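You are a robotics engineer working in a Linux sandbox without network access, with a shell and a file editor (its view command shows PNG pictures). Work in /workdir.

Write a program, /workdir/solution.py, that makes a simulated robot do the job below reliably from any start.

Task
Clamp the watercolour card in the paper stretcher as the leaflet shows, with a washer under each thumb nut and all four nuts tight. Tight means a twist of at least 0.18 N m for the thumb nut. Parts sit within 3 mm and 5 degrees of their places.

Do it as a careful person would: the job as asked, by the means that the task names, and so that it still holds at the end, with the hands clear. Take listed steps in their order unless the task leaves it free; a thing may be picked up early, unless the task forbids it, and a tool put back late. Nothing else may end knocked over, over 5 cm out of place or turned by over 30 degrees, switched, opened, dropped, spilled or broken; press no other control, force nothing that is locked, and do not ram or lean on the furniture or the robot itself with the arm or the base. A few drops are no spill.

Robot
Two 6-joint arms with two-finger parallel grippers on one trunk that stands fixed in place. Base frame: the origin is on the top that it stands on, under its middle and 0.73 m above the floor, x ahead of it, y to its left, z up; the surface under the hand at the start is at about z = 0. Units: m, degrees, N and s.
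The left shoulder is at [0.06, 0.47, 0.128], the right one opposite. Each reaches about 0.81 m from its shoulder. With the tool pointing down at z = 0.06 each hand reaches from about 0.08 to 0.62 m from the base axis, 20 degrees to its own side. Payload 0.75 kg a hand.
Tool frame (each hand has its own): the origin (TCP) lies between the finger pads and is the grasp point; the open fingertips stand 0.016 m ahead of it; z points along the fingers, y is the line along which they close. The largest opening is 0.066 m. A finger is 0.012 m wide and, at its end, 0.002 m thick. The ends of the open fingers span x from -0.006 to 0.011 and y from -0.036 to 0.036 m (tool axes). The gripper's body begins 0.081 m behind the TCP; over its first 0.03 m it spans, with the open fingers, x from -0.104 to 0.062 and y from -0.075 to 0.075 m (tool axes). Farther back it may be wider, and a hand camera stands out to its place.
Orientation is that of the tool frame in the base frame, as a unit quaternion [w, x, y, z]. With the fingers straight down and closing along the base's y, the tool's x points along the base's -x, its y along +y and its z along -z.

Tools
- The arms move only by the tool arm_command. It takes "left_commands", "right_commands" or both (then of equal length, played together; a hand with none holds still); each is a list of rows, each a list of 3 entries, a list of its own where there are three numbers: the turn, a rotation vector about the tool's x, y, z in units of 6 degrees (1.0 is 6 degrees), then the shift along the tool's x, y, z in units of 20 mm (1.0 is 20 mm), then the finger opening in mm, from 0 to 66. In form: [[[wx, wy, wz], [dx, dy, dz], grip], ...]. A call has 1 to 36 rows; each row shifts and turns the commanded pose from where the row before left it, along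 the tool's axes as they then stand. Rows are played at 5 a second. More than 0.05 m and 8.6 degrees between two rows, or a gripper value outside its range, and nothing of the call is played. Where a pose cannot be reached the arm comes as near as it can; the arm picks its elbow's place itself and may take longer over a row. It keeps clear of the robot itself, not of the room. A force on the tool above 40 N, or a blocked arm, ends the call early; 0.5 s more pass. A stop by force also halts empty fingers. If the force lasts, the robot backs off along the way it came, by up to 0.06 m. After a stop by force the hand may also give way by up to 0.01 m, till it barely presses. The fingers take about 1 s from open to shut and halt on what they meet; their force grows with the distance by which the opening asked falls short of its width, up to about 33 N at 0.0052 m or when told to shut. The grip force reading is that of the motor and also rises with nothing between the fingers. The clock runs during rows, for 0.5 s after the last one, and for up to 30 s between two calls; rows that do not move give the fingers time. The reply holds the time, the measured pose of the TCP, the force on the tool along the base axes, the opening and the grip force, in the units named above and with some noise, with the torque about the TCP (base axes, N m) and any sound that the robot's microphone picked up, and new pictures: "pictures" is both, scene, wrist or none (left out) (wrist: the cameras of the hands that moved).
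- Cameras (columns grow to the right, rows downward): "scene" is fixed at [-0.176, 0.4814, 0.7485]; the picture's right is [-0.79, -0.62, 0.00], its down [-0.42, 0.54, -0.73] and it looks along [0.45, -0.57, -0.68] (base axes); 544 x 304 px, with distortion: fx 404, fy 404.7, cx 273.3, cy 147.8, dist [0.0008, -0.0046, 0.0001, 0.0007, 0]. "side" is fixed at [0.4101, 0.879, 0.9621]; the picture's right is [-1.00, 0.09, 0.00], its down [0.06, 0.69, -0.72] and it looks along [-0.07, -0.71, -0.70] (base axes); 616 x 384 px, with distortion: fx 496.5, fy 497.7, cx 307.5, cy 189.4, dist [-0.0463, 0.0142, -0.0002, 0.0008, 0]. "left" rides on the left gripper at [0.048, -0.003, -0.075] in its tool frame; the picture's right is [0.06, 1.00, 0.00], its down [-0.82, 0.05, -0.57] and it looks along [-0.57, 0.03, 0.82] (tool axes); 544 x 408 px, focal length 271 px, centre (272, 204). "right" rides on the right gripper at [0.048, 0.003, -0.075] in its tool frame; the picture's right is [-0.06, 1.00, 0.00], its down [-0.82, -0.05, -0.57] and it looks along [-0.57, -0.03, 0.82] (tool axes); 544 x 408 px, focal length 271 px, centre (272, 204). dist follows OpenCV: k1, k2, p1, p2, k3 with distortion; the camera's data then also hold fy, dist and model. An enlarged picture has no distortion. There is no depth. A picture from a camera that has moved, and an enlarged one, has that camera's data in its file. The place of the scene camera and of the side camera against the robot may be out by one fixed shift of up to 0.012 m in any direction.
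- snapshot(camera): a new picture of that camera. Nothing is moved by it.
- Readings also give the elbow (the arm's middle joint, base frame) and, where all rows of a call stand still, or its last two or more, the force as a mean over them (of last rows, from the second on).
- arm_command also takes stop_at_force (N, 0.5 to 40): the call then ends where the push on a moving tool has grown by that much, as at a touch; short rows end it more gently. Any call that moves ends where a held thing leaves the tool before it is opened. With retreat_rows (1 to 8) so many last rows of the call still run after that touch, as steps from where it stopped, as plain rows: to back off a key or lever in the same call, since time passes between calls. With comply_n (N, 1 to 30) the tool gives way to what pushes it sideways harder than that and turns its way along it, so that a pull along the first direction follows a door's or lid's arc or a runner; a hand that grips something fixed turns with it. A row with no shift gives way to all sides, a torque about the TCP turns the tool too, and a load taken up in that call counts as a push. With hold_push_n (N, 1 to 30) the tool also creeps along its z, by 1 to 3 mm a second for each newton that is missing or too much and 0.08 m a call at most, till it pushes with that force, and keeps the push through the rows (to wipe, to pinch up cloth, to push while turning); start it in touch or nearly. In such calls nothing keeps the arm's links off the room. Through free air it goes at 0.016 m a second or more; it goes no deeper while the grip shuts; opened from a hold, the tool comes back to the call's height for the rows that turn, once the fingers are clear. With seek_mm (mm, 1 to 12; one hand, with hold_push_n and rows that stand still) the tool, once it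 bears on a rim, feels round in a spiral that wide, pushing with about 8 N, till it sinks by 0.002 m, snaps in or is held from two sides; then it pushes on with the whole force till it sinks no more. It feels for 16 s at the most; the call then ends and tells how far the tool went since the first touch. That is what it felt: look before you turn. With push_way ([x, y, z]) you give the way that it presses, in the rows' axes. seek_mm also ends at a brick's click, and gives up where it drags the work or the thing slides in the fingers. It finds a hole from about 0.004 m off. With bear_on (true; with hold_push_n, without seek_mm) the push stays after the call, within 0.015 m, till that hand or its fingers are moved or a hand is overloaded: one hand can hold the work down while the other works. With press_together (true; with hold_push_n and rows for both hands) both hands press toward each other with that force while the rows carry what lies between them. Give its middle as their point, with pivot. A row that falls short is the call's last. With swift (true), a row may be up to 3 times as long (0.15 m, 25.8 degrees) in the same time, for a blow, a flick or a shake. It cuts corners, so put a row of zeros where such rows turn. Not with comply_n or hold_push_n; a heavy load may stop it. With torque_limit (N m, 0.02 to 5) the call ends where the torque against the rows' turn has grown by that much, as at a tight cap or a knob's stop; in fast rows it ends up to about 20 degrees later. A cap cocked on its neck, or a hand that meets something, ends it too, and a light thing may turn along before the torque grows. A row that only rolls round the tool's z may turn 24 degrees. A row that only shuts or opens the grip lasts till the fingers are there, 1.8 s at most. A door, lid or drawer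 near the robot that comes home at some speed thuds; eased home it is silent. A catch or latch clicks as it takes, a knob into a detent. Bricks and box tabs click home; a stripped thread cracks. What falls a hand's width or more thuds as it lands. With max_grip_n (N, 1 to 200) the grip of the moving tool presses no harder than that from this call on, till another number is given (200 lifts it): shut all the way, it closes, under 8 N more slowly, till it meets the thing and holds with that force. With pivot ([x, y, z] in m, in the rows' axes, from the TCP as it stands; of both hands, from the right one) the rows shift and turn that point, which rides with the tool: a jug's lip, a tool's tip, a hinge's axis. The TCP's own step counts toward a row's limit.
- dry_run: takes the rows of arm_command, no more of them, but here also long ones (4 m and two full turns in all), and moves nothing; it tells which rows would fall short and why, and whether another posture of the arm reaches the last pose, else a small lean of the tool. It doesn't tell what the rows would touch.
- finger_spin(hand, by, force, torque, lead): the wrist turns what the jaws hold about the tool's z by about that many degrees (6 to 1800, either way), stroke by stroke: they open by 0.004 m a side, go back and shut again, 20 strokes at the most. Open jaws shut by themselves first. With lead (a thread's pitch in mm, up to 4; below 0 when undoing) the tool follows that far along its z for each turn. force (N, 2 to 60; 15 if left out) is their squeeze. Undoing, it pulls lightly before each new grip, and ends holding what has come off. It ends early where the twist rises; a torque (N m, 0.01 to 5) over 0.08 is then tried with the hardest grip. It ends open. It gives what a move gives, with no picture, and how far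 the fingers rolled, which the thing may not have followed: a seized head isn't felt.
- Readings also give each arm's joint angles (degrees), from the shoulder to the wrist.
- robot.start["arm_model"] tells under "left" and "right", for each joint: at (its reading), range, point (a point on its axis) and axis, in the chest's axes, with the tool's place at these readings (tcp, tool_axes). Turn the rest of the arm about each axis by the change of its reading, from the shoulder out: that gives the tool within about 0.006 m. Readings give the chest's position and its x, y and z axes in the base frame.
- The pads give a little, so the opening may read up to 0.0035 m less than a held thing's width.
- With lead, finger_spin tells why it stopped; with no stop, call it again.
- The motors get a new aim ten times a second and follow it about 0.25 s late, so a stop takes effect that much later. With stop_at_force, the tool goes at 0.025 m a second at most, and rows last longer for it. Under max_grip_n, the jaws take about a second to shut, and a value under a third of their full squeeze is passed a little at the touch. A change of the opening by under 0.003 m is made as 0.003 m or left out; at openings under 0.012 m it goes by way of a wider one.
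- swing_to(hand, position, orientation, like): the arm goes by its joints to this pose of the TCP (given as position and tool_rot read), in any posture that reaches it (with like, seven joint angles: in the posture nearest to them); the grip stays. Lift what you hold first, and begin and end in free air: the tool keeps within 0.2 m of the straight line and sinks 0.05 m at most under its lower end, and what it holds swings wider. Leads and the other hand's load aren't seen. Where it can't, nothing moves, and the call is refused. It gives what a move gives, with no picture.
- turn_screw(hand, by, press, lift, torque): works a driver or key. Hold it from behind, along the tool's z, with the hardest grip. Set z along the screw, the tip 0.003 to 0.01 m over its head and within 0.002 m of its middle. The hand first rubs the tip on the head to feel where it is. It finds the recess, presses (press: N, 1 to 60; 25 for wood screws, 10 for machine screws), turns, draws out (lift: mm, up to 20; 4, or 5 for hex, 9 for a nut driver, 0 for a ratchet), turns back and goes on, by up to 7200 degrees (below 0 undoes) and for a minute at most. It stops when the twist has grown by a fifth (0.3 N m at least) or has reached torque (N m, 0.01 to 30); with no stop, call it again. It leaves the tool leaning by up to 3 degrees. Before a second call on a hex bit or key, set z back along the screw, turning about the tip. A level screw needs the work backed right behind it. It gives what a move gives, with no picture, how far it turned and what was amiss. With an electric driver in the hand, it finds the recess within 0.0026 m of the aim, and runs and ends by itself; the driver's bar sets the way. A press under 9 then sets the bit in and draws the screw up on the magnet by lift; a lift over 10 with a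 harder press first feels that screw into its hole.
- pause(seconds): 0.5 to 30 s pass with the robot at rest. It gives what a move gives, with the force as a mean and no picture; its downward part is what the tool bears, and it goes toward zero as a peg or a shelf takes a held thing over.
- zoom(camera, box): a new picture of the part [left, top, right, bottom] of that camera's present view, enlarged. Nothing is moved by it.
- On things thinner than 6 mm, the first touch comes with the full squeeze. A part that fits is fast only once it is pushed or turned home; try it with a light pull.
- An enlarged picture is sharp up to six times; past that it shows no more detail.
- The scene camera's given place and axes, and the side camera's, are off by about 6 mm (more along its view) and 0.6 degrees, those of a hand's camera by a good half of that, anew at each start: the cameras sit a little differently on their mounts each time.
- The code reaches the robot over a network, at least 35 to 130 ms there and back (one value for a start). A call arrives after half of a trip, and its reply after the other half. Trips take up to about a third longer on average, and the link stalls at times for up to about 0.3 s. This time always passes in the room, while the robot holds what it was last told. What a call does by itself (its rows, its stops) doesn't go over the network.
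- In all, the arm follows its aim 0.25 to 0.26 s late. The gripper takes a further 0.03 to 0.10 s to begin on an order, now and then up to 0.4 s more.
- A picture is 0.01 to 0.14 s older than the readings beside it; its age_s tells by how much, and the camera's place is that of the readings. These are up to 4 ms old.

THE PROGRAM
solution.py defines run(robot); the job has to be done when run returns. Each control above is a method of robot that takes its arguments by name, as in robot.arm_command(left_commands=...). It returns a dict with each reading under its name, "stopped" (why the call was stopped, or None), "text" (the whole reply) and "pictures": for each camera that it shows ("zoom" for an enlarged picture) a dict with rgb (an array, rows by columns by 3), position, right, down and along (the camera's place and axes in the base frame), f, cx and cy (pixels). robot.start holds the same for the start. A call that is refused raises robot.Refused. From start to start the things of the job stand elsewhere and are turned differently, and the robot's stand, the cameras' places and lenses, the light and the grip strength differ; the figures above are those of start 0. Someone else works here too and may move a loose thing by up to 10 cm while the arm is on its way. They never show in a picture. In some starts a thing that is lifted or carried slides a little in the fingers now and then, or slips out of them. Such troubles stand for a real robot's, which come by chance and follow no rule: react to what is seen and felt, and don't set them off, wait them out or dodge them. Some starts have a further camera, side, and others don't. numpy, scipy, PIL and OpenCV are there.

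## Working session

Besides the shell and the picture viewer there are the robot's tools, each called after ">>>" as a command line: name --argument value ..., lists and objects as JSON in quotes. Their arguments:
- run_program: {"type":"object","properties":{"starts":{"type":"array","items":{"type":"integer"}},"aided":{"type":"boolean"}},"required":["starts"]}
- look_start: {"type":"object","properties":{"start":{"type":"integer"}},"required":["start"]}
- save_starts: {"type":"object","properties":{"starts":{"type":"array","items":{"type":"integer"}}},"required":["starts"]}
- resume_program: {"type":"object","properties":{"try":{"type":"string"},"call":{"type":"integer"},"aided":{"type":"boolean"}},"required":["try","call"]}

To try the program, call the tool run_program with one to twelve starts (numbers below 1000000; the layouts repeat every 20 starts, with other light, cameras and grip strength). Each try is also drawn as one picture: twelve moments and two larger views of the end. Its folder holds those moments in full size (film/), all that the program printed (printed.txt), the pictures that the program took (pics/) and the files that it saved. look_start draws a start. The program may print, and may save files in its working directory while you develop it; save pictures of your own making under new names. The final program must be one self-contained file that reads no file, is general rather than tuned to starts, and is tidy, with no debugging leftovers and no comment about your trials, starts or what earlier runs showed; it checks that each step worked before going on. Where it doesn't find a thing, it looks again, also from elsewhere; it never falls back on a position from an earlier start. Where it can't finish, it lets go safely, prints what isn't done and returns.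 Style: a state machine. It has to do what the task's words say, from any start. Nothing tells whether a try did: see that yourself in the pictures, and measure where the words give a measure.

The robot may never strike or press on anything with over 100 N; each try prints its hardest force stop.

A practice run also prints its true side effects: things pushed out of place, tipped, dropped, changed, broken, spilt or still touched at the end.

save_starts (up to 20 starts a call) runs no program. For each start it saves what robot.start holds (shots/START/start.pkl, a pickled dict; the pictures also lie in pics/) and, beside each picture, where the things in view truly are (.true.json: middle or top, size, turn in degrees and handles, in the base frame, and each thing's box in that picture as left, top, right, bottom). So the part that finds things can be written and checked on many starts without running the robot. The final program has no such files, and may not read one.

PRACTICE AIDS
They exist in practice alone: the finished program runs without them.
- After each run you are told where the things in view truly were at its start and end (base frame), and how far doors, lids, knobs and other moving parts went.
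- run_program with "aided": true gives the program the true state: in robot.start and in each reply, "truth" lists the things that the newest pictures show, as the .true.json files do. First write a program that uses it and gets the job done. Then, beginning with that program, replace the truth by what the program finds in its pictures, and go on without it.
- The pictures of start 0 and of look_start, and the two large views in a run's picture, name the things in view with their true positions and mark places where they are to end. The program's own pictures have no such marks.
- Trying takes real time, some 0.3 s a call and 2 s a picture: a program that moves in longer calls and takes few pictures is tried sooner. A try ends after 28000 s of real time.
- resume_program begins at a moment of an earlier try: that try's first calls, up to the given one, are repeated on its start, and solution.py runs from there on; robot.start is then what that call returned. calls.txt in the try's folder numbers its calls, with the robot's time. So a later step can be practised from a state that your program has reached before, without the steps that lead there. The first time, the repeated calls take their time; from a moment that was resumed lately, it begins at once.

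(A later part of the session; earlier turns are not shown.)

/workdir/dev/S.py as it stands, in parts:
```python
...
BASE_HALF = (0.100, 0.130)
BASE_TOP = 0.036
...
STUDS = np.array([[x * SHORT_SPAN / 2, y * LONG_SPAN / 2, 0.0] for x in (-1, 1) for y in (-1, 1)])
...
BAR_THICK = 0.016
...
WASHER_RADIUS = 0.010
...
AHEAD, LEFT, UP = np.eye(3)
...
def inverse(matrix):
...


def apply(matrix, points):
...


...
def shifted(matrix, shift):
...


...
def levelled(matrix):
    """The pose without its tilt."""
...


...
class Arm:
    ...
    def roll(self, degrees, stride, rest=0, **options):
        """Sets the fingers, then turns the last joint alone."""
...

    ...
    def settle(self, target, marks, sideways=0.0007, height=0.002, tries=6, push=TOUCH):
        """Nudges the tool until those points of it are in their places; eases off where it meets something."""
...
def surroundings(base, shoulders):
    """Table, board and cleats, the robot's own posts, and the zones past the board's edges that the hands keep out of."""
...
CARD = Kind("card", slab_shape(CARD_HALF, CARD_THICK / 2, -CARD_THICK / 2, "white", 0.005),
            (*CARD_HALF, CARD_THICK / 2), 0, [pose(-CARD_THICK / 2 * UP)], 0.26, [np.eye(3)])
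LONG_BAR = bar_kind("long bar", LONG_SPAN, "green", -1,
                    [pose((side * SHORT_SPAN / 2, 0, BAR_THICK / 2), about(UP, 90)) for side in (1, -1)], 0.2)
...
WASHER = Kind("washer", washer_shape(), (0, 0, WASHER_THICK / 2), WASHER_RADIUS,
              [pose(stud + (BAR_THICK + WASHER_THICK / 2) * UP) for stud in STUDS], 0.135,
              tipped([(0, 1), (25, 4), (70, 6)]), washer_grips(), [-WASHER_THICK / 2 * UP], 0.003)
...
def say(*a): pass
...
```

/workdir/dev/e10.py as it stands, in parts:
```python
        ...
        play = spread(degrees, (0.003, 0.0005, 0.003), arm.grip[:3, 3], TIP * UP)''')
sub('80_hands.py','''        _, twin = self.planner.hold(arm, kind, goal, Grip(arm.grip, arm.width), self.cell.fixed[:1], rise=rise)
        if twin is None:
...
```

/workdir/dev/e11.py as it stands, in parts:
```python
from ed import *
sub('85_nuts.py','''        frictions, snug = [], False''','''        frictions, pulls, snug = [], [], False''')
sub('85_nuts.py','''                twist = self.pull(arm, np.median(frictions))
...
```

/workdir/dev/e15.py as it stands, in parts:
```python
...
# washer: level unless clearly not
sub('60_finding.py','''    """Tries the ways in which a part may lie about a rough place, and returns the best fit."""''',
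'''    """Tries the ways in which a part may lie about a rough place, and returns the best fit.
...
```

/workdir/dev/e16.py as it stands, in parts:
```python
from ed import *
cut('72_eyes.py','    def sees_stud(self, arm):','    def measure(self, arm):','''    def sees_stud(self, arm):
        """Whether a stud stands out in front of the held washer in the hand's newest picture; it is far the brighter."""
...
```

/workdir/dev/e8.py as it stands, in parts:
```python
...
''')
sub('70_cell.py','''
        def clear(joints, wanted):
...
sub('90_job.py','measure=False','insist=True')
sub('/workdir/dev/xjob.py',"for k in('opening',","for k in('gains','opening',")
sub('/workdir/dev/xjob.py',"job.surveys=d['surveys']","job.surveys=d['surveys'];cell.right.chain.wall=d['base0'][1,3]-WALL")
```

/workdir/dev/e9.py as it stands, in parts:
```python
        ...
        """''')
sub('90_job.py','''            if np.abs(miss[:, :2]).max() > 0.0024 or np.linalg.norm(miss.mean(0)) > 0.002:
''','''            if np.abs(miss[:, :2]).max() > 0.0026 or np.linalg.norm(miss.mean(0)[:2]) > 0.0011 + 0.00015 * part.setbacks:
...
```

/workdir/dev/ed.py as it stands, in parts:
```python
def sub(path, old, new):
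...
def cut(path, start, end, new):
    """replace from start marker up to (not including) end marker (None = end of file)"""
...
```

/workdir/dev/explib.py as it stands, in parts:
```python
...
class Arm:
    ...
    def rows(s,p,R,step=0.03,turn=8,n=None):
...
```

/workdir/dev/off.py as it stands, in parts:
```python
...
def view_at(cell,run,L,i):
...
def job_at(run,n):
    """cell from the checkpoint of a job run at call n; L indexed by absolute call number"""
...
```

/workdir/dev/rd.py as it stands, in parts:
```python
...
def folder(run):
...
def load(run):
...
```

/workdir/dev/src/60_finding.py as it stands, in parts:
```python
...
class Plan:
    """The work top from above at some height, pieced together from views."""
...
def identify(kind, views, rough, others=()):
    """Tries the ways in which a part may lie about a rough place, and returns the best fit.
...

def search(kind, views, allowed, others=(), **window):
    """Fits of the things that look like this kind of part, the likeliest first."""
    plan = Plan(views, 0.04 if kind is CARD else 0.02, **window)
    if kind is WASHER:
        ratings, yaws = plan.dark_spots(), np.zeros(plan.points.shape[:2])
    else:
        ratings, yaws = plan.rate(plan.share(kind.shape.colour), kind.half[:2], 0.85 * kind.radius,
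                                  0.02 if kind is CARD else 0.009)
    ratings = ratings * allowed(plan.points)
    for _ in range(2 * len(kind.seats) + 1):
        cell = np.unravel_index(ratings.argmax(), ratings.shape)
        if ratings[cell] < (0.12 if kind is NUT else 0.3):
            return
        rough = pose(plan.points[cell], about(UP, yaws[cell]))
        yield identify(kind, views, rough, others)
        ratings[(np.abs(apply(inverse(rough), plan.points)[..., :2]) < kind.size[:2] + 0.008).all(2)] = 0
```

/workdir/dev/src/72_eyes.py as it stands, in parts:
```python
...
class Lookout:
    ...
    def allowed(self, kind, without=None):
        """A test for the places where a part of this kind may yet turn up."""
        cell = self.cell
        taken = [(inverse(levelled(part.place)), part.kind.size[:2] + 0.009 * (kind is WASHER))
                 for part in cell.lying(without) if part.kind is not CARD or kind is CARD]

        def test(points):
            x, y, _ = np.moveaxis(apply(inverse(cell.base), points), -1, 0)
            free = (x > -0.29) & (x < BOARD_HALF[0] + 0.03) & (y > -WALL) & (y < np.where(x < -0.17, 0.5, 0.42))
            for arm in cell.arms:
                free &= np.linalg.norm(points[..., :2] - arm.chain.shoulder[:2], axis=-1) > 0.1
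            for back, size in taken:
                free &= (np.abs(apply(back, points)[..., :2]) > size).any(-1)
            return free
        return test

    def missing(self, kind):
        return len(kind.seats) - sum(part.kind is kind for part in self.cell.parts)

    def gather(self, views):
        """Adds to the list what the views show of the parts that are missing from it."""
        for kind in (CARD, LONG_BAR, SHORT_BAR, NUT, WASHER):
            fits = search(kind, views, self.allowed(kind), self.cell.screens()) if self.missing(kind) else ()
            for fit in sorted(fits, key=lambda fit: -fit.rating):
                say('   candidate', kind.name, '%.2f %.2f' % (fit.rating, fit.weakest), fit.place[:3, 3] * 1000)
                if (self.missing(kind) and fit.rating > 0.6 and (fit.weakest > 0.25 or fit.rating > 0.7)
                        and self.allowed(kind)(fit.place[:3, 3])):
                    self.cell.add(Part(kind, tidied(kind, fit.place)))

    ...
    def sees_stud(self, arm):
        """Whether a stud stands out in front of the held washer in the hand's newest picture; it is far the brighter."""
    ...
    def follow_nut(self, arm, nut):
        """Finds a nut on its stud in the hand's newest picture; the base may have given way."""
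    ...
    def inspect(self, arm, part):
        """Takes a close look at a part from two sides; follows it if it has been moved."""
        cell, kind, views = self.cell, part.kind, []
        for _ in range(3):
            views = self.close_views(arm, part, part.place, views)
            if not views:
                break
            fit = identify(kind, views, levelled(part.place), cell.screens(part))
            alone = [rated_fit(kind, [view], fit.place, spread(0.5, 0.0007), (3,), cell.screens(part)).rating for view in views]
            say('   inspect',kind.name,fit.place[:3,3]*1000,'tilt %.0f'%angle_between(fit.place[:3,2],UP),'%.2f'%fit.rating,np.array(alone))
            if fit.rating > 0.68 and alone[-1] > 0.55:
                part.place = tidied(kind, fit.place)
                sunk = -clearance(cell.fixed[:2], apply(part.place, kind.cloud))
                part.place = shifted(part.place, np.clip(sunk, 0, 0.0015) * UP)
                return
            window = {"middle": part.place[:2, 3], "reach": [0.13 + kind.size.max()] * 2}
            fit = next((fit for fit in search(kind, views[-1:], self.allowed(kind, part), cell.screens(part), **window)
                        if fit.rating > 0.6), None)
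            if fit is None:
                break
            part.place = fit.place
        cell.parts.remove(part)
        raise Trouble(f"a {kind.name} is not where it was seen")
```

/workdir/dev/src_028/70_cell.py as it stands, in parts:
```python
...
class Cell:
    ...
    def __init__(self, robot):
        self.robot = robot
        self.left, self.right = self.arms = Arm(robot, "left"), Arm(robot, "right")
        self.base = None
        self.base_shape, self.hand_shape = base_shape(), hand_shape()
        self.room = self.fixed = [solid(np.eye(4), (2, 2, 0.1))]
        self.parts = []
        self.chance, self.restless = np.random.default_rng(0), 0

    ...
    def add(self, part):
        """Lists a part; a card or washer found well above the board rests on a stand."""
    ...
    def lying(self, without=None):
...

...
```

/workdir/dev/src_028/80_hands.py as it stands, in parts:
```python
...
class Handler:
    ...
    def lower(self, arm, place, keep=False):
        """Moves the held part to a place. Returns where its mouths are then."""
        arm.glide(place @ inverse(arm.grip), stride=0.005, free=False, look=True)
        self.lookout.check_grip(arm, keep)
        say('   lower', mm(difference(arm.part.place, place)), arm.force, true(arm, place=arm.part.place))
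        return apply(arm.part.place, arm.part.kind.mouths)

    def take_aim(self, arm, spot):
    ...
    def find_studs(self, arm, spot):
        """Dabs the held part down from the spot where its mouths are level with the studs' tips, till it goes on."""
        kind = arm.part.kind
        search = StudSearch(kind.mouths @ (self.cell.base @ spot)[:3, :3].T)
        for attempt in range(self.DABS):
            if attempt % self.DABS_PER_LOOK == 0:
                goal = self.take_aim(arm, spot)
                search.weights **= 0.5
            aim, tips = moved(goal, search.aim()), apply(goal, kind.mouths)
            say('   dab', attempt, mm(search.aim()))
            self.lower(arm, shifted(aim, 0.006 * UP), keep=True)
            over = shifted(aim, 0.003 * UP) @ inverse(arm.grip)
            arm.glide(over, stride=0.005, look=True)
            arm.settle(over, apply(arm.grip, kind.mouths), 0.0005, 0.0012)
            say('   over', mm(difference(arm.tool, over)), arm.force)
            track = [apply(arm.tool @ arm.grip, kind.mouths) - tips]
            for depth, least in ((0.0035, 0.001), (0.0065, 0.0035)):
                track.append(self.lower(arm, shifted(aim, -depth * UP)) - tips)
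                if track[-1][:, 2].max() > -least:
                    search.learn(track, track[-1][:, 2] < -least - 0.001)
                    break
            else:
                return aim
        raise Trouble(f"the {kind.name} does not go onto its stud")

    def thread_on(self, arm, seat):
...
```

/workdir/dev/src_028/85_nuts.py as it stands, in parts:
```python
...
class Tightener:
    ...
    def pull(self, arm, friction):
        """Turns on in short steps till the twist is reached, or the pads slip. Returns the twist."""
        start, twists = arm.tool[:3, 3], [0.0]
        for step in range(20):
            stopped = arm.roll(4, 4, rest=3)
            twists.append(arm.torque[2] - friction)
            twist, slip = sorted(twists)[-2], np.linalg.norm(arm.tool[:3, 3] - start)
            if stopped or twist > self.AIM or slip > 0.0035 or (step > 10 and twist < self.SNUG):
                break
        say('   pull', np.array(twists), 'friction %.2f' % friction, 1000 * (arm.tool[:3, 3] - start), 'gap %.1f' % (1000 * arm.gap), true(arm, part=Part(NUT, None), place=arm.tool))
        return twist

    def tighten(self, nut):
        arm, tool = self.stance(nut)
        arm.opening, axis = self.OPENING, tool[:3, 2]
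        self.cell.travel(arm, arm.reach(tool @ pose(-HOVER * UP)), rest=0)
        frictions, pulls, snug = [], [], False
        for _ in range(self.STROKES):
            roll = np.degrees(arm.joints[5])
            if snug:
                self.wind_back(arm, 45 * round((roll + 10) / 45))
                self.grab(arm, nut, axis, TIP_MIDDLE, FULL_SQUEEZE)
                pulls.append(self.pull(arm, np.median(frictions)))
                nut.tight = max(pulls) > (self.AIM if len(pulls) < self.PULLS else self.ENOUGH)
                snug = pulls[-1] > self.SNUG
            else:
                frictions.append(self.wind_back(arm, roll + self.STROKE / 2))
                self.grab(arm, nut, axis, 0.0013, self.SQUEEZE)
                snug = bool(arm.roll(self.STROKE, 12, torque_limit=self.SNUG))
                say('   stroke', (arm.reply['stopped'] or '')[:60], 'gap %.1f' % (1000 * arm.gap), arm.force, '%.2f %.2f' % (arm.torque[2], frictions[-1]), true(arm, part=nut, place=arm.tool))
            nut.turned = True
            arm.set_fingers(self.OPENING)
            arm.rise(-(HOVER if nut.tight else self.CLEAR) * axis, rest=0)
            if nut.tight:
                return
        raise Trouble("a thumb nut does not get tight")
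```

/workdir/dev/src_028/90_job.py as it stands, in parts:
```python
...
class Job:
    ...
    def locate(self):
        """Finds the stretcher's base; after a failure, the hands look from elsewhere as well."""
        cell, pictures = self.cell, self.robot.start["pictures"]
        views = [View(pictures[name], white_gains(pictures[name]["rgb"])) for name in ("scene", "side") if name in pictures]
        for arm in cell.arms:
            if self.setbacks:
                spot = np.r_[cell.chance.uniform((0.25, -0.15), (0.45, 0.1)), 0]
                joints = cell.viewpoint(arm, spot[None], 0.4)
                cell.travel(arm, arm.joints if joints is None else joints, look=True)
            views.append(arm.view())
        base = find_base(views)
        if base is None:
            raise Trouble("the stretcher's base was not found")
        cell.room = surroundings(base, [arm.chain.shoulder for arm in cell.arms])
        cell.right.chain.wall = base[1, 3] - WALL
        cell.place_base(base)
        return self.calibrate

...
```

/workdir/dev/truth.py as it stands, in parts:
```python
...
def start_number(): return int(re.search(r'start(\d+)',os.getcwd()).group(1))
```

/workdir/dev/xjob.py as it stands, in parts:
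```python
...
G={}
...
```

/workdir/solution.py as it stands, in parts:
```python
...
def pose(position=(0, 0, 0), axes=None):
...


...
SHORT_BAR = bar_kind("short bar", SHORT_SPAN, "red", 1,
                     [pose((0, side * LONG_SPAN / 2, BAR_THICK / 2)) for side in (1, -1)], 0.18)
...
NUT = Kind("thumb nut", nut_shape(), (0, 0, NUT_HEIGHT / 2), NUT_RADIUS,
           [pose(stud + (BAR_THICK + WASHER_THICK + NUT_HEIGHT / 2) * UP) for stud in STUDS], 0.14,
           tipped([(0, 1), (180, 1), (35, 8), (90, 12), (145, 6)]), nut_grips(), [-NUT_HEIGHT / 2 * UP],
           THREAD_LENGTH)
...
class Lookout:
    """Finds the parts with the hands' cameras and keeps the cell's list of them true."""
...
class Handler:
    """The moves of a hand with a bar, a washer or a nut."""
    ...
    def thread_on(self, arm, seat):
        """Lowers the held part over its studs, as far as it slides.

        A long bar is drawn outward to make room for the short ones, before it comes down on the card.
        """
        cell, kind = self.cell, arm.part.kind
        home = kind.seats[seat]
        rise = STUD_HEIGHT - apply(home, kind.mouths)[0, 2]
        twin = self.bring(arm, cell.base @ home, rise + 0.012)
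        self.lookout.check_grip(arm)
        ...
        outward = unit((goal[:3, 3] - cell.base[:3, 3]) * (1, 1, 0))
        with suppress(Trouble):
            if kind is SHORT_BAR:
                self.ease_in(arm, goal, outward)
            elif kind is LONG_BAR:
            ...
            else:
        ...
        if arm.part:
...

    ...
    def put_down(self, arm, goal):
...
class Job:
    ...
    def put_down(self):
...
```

```bash
cd /workdir/dev; cat off.py | head -40; cat > t_walk.py <<'EOF'
from off import *
import glob
np.set_printoptions(precision=1,suppress=True,linewidth=200)
for run in sys.argv[1:]:
    L=load(run);rows=[]
    for i,l in enumerate(L):
        kw=l[1]
        if l[0]=='arm_command' and 'torque_limit' in kw:
            h='left' if 'left_commands' in kw else 'right'
            P=lambda j:1000*np.array(L[j][2][h+'_position'])
            rows.append((h[0],*P(i-1)[:2].round(),*(P(i-1)-P(i-2)),*(P(i)-P(i-1)),*(P(i+1)-P(i))))
    print(run)
    last=None;grp=[]
    for r in rows+[('x',0,0)]:
        if last is not None and (r[0]!=last[0] or np.hypot(r[1]-last[1],r[2]-last[2])>30):
            A=np.array([g[3:] for g in grp]);print(' ',last[:3],len(grp),'shut',A.mean(0)[:3],'stroke',A.mean(0)[3:6],'sd',A.std(0)[3:6],'open',A.mean(0)[6:]);grp=[]
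        grp.append(r);last=r
EOF
python3 t_walk.py 028_start61 028_start57 028_start64 028_start65 028_start69 028_start71 2>&1 | cut -c1-200
```

```text
"""offline helpers: rebuild shots from a run folder"""
import sys,pickle,time,glob; sys.path.insert(0,'/workdir/dev')
from S import *; import S; from rd import load,folder; from viz import *; from mont import mont; from dbg import mm,wrap; import truth
np.set_printoptions(precision=2,suppress=True,linewidth=220)
class Fake:
    def __init__(s,start): s.start=start
def with_rgb(run,i,o):
    d=folder(run)
    for c,p in (o.get('pictures') or {}).items():
        if 'png' in p: p['rgb']=cv2.imdecode(p['png'],1)
        if 'rgb' not in p: p['rgb']=cv2.imread(f'{d}/pics/{i:03d}_{c}.png')[...,::-1].copy()
    return o
def shot_of(arm,run,L,i):
    arm.note(with_rgb(run,i,L[i][2]));return arm.shot()
def cell_from(d):
    cell=Cell(Fake(d['start']));cell.base=d['base'];cell.fixed=surroundings(cell.base,[a.chain.shoulder for a in cell.arms])
    for a in cell.arms:a.calibration.errors=d['cal'][a.name]
    return cell
def save(ims,cols,w=None): mont(ims,cols,'/workdir/dev/m.png',w)
def cell_ck(run,tag='survey'):
    d=pickle.load(open(folder(run)+f'/ck_{tag}.pkl','rb'));cell=Cell(Fake(d['start']));cell.base=d['base'];cell.fixed=surroundings(cell.base,[a.chain.shoulder for a in cell.arms])
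    for a in cell.arms:a.calibration.errors=d['arms'][a.name]['errors'];a.calibration.covariance=d['arms'][a.name]['cov'];a.sightings=d['arms'][a.name]['sightings']
    for n,v in d['parts']:
        p=Part([k for k in KINDS if k.name==n][0],v['place']);vars(p).update(v);cell.parts.append(p)
    return cell
def view_at(cell,run,L,i):
    o=L[i][2];c=[c for c in (o.get('pictures') or {}) if c in('left','right')]
    if not c: return None,None
    a=getattr(cell,c[0]);return a,a.view(shot_of(a,run,L,i))
def ortho(view,base,z,x0,x1,y0,y1,res):
    xs=np.arange(x1,x0,-res);ys=np.arange(y1,y0,-res)
    P=apply(base,np.stack([*np.meshgrid(xs,ys,indexing='ij'),np.full((len(xs),len(ys)),z-BASE_TOP)],-1))
    px=view.project(P);im=np.ascontiguousarray(np.clip(view.sample(view.image,px),0,255)[...,::-1].astype(np.uint8))*view.shows(px)[...,None].astype(np.uint8)
    for v in np.arange(np.ceil(x0/.05)*.05,x1,.05): cv2.line(im,(0,int((x1-v)/res)),(8,int((x1-v)/res)),(0,0,255),1);cv2.putText(im,'%.0f'%(v*1000),(10,int((x1-v)/res)+4),0,.35,(0,0,255),1)
    for v in np.arange(np.ceil(y0/.05)*.05,y1,.05): cv2.line(im,(int((y1-v)/res),0),(int((y1-v)/res),8),(0,0,255),1);cv2.putText(im,'%.0f'%(v*1000),(int((y1-v)/res)-10,20),0,.35,(0,0,255),1)
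    return im
def job_at(run,n):
    """cell from the checkpoint of a job run at call n; L indexed by absolute call number"""
    d=pickle.load(open(sorted(glob.glob(folder(run)+f'/ck_{n:03d}_*.pkl'))[0],'rb'))
    cell=Cell(Fake(pickle.load(open(d['start'],'rb'))[2]));cell.base=d['base'];cell.fixed=d['fixed'];cell.room=d.get('room',d['fixed'])
028_start61
  ('r', np.float64(274.0), np.float64(-3.0)) 8 shut [-0.6  0.6 -0.1] stroke [ 1.3 -0.1 -0.4] sd [0.9 1.1 0.3] open [-0.2 -0.2  0.1]
  ('r', np.float64(278.0), np.float64(-227.0)) 8 shut [-0.4  0.2  0. ] stroke [ 1.8 -0.4 -0.3] sd [0.6 1.2 0.2] open [-0.6 -0.3  0. ]
  ('r', np.float64(438.0), np.float64(-225.0)) 8 shut [0.1 0.2 0. ] stroke [ 1.4 -0.4 -0.4] sd [0.7 1.9 0.3] open [-0.7 -0.2  0.2]
  ('l', np.float64(435.0), np.float64(10.0)) 9 shut [-0.1  0.2  0.6] stroke [-0.5 -1.2 -0.2] sd [0.9 0.9 0.9] open [ 0.1 -0.1 -0.1]
028_start57
  ('l', np.float64(278.0), np.float64(62.0)) 8 shut [1.2 0.1 0.1] stroke [-0.8 -1.1 -0.5] sd [0.8 1.2 0.2] open [-0.2  0.4  0.1]
  ('r', np.float64(272.0), np.float64(-171.0)) 8 shut [ 0.1 -0.3  0. ] stroke [ 1.3 -0.6 -0.4] sd [0.9 0.9 0.2] open [-0.3  0.2  0.1]
  ('l', np.float64(438.0), np.float64(63.0)) 8 shut [ 0.1  0.1 -0.1] stroke [-0.8 -1.3  0.2] sd [1.2 2.1 0.9] open [-0.   0.1 -0. ]
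  ('r', np.float64(435.0), np.float64(-172.0)) 9 shut [0.1 0.3 0.1] stroke [ 1.3 -1.2 -0. ] sd [1.  1.4 0.8] open [0.1 0.4 0.1]
028_start64
  ('r', np.float64(276.0), np.float64(-42.0)) 8 shut [-0.6 -0.1  0. ] stroke [ 1.7  0.2 -0.1] sd [0.6 1.6 0.5] open [-0.3 -0.3  0.1]
  ('r', np.float64(441.0), np.float64(-270.0)) 8 shut [-0.2  0.5  0.1] stroke [ 1.  -1.4 -0.3] sd [1.1 0.8 0.4] open [-0.2  0.1  0. ]
  ('r', np.float64(279.0), np.float64(-271.0)) 8 shut [-0.2  0.1  0. ] stroke [ 1.4 -0.2 -0.4] sd [0.8 0.8 0.2] open [-0.4 -0.2  0. ]
  ('r', np.float64(439.0), np.float64(-42.0)) 9 shut [-0.1  0.2  0.2] stroke [ 1.  -0.4  0.3] sd [1.  0.8 0.5] open [-0.1  0.2  0.3]
028_start65
  ('r', np.float64(278.0), np.float64(-7.0)) 8 shut [-0.3  0.3 -0. ] stroke [ 1.2  0.1 -0.2] sd [0.6 1.6 0.2] open [-0.  -0.  -0.1]
  ('r', np.float64(277.0), np.float64(-230.0)) 8 shut [-0.1  0.1  0.1] stroke [ 1.4 -0.2 -0.5] sd [1.  1.  0.1] open [-0.6 -0.1  0.1]
  ('r', np.float64(440.0), np.float64(-228.0)) 8 shut [-0.1  0.3  0.1] stroke [ 0.5 -0.8 -0.4] sd [1.  1.  0.1] open [-0.   0.1  0.1]
  ('l', np.float64(438.0), np.float64(22.0)) 9 shut [ 0.1 -0.3 -0.3] stroke [-1.  -0.9  0.3] sd [1.9 0.9 1.3] open [0.  0.2 0.3]
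028_start69
  ('l', np.float64(278.0), np.float64(6.0)) 8 shut [-0.3 -0.1  0.2] stroke [-0.8 -1.5 -0.3] sd [1.4 1.1 0.2] open [0.3 0.1 0. ]
  ('r', np.float64(438.0), np.float64(-224.0)) 8 shut [0.1 0.2 0.1] stroke [ 1.3 -0.3 -0.2] sd [1.1 2.2 0.4] open [-0.8 -0.   0.1]
  ('l', np.float64(438.0), np.float64(7.0)) 8 shut [-0.1 -0.2  0.3] stroke [-0.  -0.9 -1.1] sd [1.2 1.  0.9] open [0.1 0.5 0.2]
  ('r', np.float64(278.0), np.float64(-224.0)) 8 shut [-0.2  0.2 -0. ] stroke [ 1.6 -0.8 -0.1] sd [1.2 1.  0.3] open [-0.5  0.1  0. ]
028_start71
  ('r', np.float64(436.0), np.float64(-219.0)) 8 shut [ 0.3 -0.2  0.1] stroke [ 1.   0.3 -0.2] sd [0.9 1.8 0.4] open [-0.8 -0.3 -0.1]
  ('r', np.float64(269.0), np.float64(10.0)) 8 shut [-0.1  0.4  0.2] stroke [ 1.2 -0.2 -0.2] sd [1.7 2.  0.4] open [-0.2  0.2  0.1]
  ('r', np.float64(270.0), np.float64(-217.0)) 8 shut [0.  0.3 0.1] stroke [1.7 0.8 0.1] sd [0.3 1.2 0.3] open [-0.9 -1.1  0.1]
  ('r', np.float64(432.0), np.float64(5.0)) 10 shut [-0.5  0.1 -0.6] stroke [1.8 0.1 1.6] sd [0.5 0.8 1.7] open [-1.1 -0.8 -0.5]
```

```bash
cd /workdir/dev; cp -r src src_029b; cat > e17.py <<'EOF'
from ed import *
# 1 washer on the stud
sub('80_hands.py','''        """Moves the held part to a place. Returns where its mouths are then."""''',
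'''        """Moves the held part to a place. Returns where its mouths are then.

        A washer that lands on a stud tips in the fingers, so it counts as high as its raised edge.
        """''')
sub('80_hands.py','''        return apply(arm.part.place, arm.part.kind.mouths)
''','''        kind, reached = arm.part.kind, arm.part.place
        return apply(reached, kind.mouths) + (kind is WASHER) * WASHER_RADIUS * np.hypot(*reached[:2, 2]) * UP
''')
sub('80_hands.py','''            for depth, least in ((0.0035, 0.001), (0.0065, 0.0035)):
''','''            for depth, least in ((0.0035, 0.001), (0.0065, 0.0035), (0.011, 0.006))[:2 + (kind is WASHER)]:
''')
sub('80_hands.py','''            else:
                return aim
''','''            else:
                if kind is not WASHER or self.lookout.sees_stud(arm) or arm.part.setbacks >= 2:
                    return aim
''')
# 2 strays on the frame
sub('60_finding.py','''def search(kind, views, allowed, others=(), **window):
    """Fits of the things that look like this kind of part, the likeliest first."""
    plan = Plan(views, 0.04 if kind is CARD else 0.02, **window)
''','''def search(kind, plan, allowed, others):
    """Fits of the things in a plan that look like this kind of part, the likeliest first."""
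''')
sub('60_finding.py','yield identify(kind, views, rough, others)','yield identify(kind, plan.views, rough, others)')
sub('72_eyes.py','''        """A test for the places where a part of this kind may yet turn up."""
        cell = self.cell
        taken = [(inverse(levelled(part.place)), part.kind.size[:2] + 0.009 * (kind is WASHER))
                 for part in cell.lying(without) if part.kind is not CARD or kind is CARD]
''','''        """A test for the places where a part of this kind may yet turn up; on top of a seated part is one."""
        cell = self.cell
        taken = [part for part in cell.lying(without) if part.kind is not CARD or kind is CARD]
''')
sub('72_eyes.py','''            for back, size in taken:
                free &= (np.abs(apply(back, points)[..., :2]) > size).any(-1)
            return free
        return test
''','''            for part in taken:
                local = apply(inverse(levelled(part.place)), points)
                beside = (np.abs(local[..., :2]) > part.kind.size[:2] + 0.009 * (kind is WASHER)).any(-1)
                free &= beside | (part.done & (local[..., 2] > part.kind.half[2]))
            return free
        return test

    def finds(self, kind, views, without=None, **window):
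        """Fits of what may be parts of this kind: on the work top, then on the bars that are home."""
        cell, allowed, screens = self.cell, self.allowed(kind, without), self.cell.screens(without)
        yield from search(kind, Plan(views, 0.04 if kind is CARD else 0.02, **window), allowed, screens)
        if any(part.done for part in cell.parts if part.kind is LONG_BAR):
            plan = Plan(views, BASE_TOP + BAR_THICK + kind.half[2], cell.base[:2, 3], np.add(BASE_HALF, 0.03))
            yield from search(kind, plan, allowed, screens)
''')
sub('72_eyes.py','''            fits = search(kind, views, self.allowed(kind), self.cell.screens()) if self.missing(kind) else ()
''','''            fits = self.finds(kind, views) if self.missing(kind) else ()
''')
sub('72_eyes.py','''            fit = next((fit for fit in search(kind, views[-1:], self.allowed(kind, part), cell.screens(part), **window)
                        if fit.rating > 0.6), None)
''','''            fit = next((fit for fit in self.finds(kind, views[-1:], part, **window) if fit.rating > 0.6), None)
''')
# 3 base stays home
sub('70_cell.py','''        self.base = None
''','''        self.base = self.home = None
''')
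sub('90_job.py','''        cell.room = surroundings(base,''','''        cell.home, cell.room = base, surroundings(base,''')
sub('85_nuts.py','''    def tighten(self, nut):
''','''    def draw_home(self, arm, nut):
        """Turning walks the base, and might lift it over a cleat. So the held nut is drawn back to where its stud stood."""
        self.lookout.follow_nut(arm, nut)
        start, marks = arm.tool, np.array([self.DEPTH * UP])
        shift = (apply(self.cell.home, STUDS[nut.seat]) - nut.place[:3, 3]) * (1, 1, 0)
        arm.settle(shifted(start, shift / max(1, np.linalg.norm(shift) / 0.004)), marks, 0.001, 0.004, tries=2)
        nut.place = shifted(nut.place, (apply(arm.tool, marks) - apply(start, marks))[0] * (1, 1, 0))
        say('      drawn', 1000 * shift, 1000 * (apply(arm.tool, marks) - apply(start, marks))[0], arm.force)

    def tighten(self, nut):
''')
sub('85_nuts.py','''            stopped = arm.roll(4, 4, rest=3)
''','''            stopped = arm.roll(4, 4, rest=3)
''')
sub('85_nuts.py','''            nut.turned = True
''','''            nut.turned = True
            self.draw_home(arm, nut)
''')
sub('/workdir/dev/xjob.py',"cell.base=d['base'];cell.fixed=d['fixed'];cell.room","cell.home=d['base0'];cell.base=d['base'];cell.fixed=d['fixed'];cell.room")
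EOF
python3 e17.py; grep -n "search(" src/*.py; python3 build.py --lib; cat x12.py | head -20; cat t_w113.py | head -40
```

```text
src/60_finding.py:124:def search(kind, plan, allowed, others):
src/72_eyes.py:29:        yield from search(kind, Plan(views, 0.04 if kind is CARD else 0.02, **window), allowed, screens)
src/72_eyes.py:32:            yield from search(kind, plan, allowed, screens)
LIMIT[0]=3600
from off import *
import json
S.say=lambda *a: print(*a)
for run,side,ns,pitch in(('029_start113','left',(285,286,290,297,298,299,329,342),-8),('029_start101','right',(461,464,468,470,471,472,473,503,505),4)):
    cell=job_at('028_start75',264);a=getattr(cell,side);lo=Lookout(cell)
    g=min(WASHER.grips,key=lambda g:abs(np.degrees(np.arctan2(g.place[0,2],-g.place[2,2]))-pitch));print('grip',g.place[:3,2],g.place[:3,3]*1000)
    a.grip=g.place;a.width=0.02;a.gap=0.0187;a.part=Part(WASHER,None)
    for n in ns:
        p=json.load(open(f'/workdir/runs/{run}/pics/{n}_{side}.json'));p['rgb']=cv2.imread(f'/workdir/runs/{run}/pics/{n}_{side}.png')[...,::-1].copy()
        a.picture=p;a.gains=white_gains(cv2.imread(f'/workdir/runs/{run}/pics/000_{side}.png')[...,::-1])
        if n==ns[0]:
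            q=json.load(open(f'/workdir/runs/{run}/pics/000_{side}.json'));q['rgb']=cv2.imread(f'/workdir/runs/{run}/pics/000_{side}.png')[...,::-1].copy()
            eye=a.calibration.eye();fit=Fit([View(q,a.gains,eye)],fingers_shape(0.0659),np.eye(4),spread(0.2,0.004),(24,16,8,4,3));print('fingers',fit.support,mm(difference(fit.place,np.eye(4))));print()
            a.calibration.eye=lambda *x,e=inverse(fit.place)@eye:e
        if n in(329,503): a.grip=g.place
        print(n,end='')
        try: lo.check_grip(a,n in(285,286,290,329,461,464,503))
        except Trouble as t: a.part.place=a.tool@a.grip
        b=cell.base;cell.base=pose((0,0,a.part.place[2,3]+0.009-STUD_HEIGHT));lo.sees_stud(a);cell.base=b
```

```bash
cd /workdir/dev; cat > e18.py <<'EOF'
from ed import *
sub('85_nuts.py','''            self.draw_home(arm, nut)
''','''            with suppress(Trouble):
                self.draw_home(arm, nut)
''')
EOF
python3 e18.py
cat > x13.py <<'EOF'
LIMIT[0]=3600
FAULT={122:(WASHER,(0.024,0.0),BAR_THICK),130:(NUT,(0.045,0.05),0.0),134:(WASHER,(0.04,0.045),0.0),138:(NUT,(0.0,0.04),BAR_THICK)}
_thread=Handler.thread_on
def _faulty(self,arm,seat):
    f=FAULT.get(truth.start_number());part=arm.part
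    if f and part.kind is f[0] and not G.get('fault'):
        G['fault']=True;stud=STUDS[seat];spot=np.r_[stud[:2]-np.sign(stud[:2])*f[1],f[2]+part.kind.half[2]+0.002]
        say('FAULT: laying it beside the stud',spot)
        self.put_down(arm,self.cell.base@pose(spot));part.place=self.cell.base@part.kind.seats[seat]
        return
    return _thread(self,arm,seat)
Handler.thread_on=_faulty
EOF
cd ..; python3 dev/build.py dev/xjob.py dev/x13.py; python3 -c "import ast;ast.parse(open('solution.py').read())"; python3 -m pyflakes solution.py 2>/dev/null | head; cd dev; cat > t_stray.py <<'EOF'
from off import *
S.say=lambda *a: print(*a)
run='028_start61';L=load(run)
import glob,re
print([os.path.basename(p)[:6] for p in sorted(glob.glob(folder(run)+'/ck_*'))]) if (os:=__import__('os')) else 0
cell=job_at(run,int(sys.argv[1]));lo=Lookout(cell)
views=[v for a,v in (view_at(cell,run,L,i) for i in range(int(sys.argv[1])-3,int(sys.argv[1])+1)) if v is not None]
print(len(views),[(p.kind.name,p.done) for p in cell.parts])
t=time.time()
for kind in(WASHER,NUT,SHORT_BAR):
    print(kind.name,[(f.place[:3,3].round(3),round(f.rating,2)) for f in lo.finds(kind,views)],time.time()-t)
EOF
python3 t_stray.py 0 2>&1 | head -1
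```

```text
['ck_038', 'ck_079', 'ck_090', 'ck_092', 'ck_121', 'ck_152', 'ck_203', 'ck_248', 'ck_270', 'ck_294', 'ck_336', 'ck_384', 'ck_468', 'ck_567', 'ck_615', 'ck_695', 'ck_731', 'ck_805', 'ck_843', 'ck_946']
```

```bash
cd /workdir/dev; python3 t_stray.py 270 2>&1 | tail -4; python3 t_stray.py 615 2>&1 | tail -4
```

```text
2 [('card', True), ('long bar', True), ('long bar', True), ('short bar', True), ('short bar', True), ('thumb nut', False), ('thumb nut', False), ('thumb nut', False), ('washer', True), ('washer', False), ('washer', False), ('washer', False), ('thumb nut', False)]
washer [(array([0.21, 0.11, 0.02]), np.float64(0.38)), (array([0.2 , 0.08, 0.02]), np.float64(0.52)), (array([0.19, 0.21, 0.02]), np.float64(0.56)), (array([0.26, 0.01, 0.02]), np.float64(0.07)), (array([ 0.31, -0.18,  0.02]), np.float32(0.0)), (array([ 0.31, -0.13,  0.02]), np.float32(0.0)), (array([ 0.31, -0.01,  0.02]), np.float32(0.0)), (array([ 0.26, -0.03,  0.05]), np.float64(0.1)), (array([ 0.3 , -0.02,  0.05]), np.float64(0.32)), (array([ 0.3 , -0.14,  0.05]), np.float64(0.41)), (array([ 0.26, -0.01,  0.05]), np.float64(0.08)), (array([0.26, 0.01, 0.04]), np.float64(0.18)), (array([ 0.3 , -0.11,  0.05]), np.float64(0.26)), (array([ 0.3 , -0.18,  0.06]), np.float64(0.34)), (array([ 0.3 , -0.06,  0.05]), np.float64(0.26))] 7.16497278213501
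thumb nut [(array([ 0.19, -0.2 ,  0.01]), np.float64(0.7)), (array([0.19, 0.12, 0.02]), np.float64(0.79)), (array([0.18, 0.09, 0.02]), np.float64(0.71)), (array([0.18, 0.23, 0.02]), np.float64(0.73)), (array([ 0.34, -0.06,  0.02]), np.float32(0.0)), (array([0.31, 0.05, 0.02]), np.float64(0.0)), (array([ 0.17, -0.09,  0.02]), np.float64(0.0)), (array([ 0.35, -0.05,  0.06]), np.float64(0.0)), (array([0.34, 0.04, 0.06]), np.float64(0.0))] 15.636828422546387
short bar [(array([ 0.36, -0.28,  0.01]), np.float64(0.61)), (array([0.39, 0.  , 0.01]), np.float64(0.5)), (array([0.36, 0.01, 0.05]), np.float64(0.54))] 17.82725501060486
2 [('card', True), ('long bar', True), ('long bar', True), ('short bar', True), ('short bar', True), ('thumb nut', True), ('thumb nut', False), ('thumb nut', False), ('washer', True), ('washer', True), ('washer', True), ('washer', True), ('thumb nut', False)]
washer [(array([0.49, 0.07, 0.02]), np.float64(0.6)), (array([0.47, 0.04, 0.02]), np.float32(0.0)), (array([ 0.29, -0.24,  0.02]), np.float64(0.41)), (array([ 0.42, -0.24,  0.02]), np.float64(0.42)), (array([0.5 , 0.09, 0.02]), np.float64(0.74)), (array([0.44, 0.09, 0.02]), np.float64(0.54)), (array([ 0.53, -0.18,  0.02]), np.float64(0.77)), (array([ 0.24, -0.21,  0.02]), np.float64(0.0)), (array([ 0.53, -0.1 ,  0.02]), np.float64(0.65)), (array([ 0.41, -0.24,  0.07]), np.float64(0.43)), (array([ 0.39, -0.24,  0.07]), np.float64(0.41)), (array([ 0.31, -0.24,  0.05]), np.float64(0.46)), (array([ 0.42, -0.02,  0.06]), np.float64(0.27)), (array([ 0.34, -0.24,  0.05]), np.float64(0.3)), (array([ 0.42, -0.2 ,  0.05]), np.float64(0.33)), (array([0.39, 0.02, 0.06]), np.float64(0.55)), (array([ 0.47, -0.03,  0.06]), np.float64(0.33))] 8.328953742980957
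thumb nut [(array([ 0.24, -0.21,  0.02]), np.float64(0.73)), (array([ 0.2 , -0.2 ,  0.02]), np.float64(0.83)), (array([ 0.25, -0.22,  0.03]), np.float64(0.27)), (array([ 0.28, -0.29,  0.02]), np.float64(0.0)), (array([ 0.26, -0.04,  0.02]), np.float64(0.0)), (array([ 0.41, -0.35,  0.02]), np.float64(0.0)), (array([ 0.3 , -0.21,  0.02]), np.float32(0.0)), (array([ 0.45, -0.27,  0.02]), np.float64(0.0)), (array([ 0.29, -0.22,  0.07]), np.float64(0.46)), (array([ 0.27, -0.12,  0.06]), np.float64(0.0)), (array([ 0.32, -0.08,  0.06]), np.float64(0.0))] 19.585541486740112
short bar [(array([ 0.38, -0.21,  0.02]), np.float64(0.5)), (array([ 0.38, -0.22,  0.05]), np.float64(0.81))] 21.948457956314087
```

```bash
cd /workdir/dev; cat > e19.py <<'EOF'
from ed import *
cut('72_eyes.py','''    def finds(self''','''    def missing(''','''    def finds(self, kind, views, without=None, **window):
        """Good fits of unlisted parts of this kind: on the work top, then on the bars that are home."""
        cell, allowed = self.cell, self.allowed(kind, without)
        plans = [Plan(views, 0.04 if kind is CARD else 0.02, **window)]
        if any(part.done for part in cell.parts if part.kind is LONG_BAR):
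            plans.append(Plan(views, BASE_TOP + BAR_THICK + kind.half[2], cell.base[:2, 3], np.add(BASE_HALF, 0.03)))
        return (fit for plan in plans for fit in search(kind, plan, allowed, cell.screens(without))
                if fit.rating > 0.6 and allowed(fit.place[:3, 3]))

''')
sub('72_eyes.py','''                if (self.missing(kind) and fit.rating > 0.6 and (fit.weakest > 0.25 or fit.rating > 0.7)
                        and self.allowed(kind)(fit.place[:3, 3])):
''','''                if self.missing(kind) and (fit.weakest > 0.25 or fit.rating > 0.7) and self.allowed(kind)(fit.place[:3, 3]):
''')
sub('72_eyes.py','''next((fit for fit in self.finds(kind, views[-1:], part, **window) if fit.rating > 0.6), None)''','''next(self.finds(kind, views[-1:], part, **window), None)''')
EOF
python3 e19.py; python3 build.py --lib; python3 t_stray.py 615 2>&1 | tail -3; cd ..; python3 dev/build.py dev/xjob.py dev/x13.py
```

```text
washer [(array([0.49, 0.07, 0.02]), np.float64(0.6)), (array([0.5 , 0.09, 0.02]), np.float64(0.74)), (array([ 0.53, -0.18,  0.02]), np.float64(0.77)), (array([ 0.53, -0.1 ,  0.02]), np.float64(0.65))] 9.65885066986084
thumb nut [(array([ 0.24, -0.21,  0.02]), np.float64(0.73))] 23.58870220184326
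short bar [] 26.176534414291382
```

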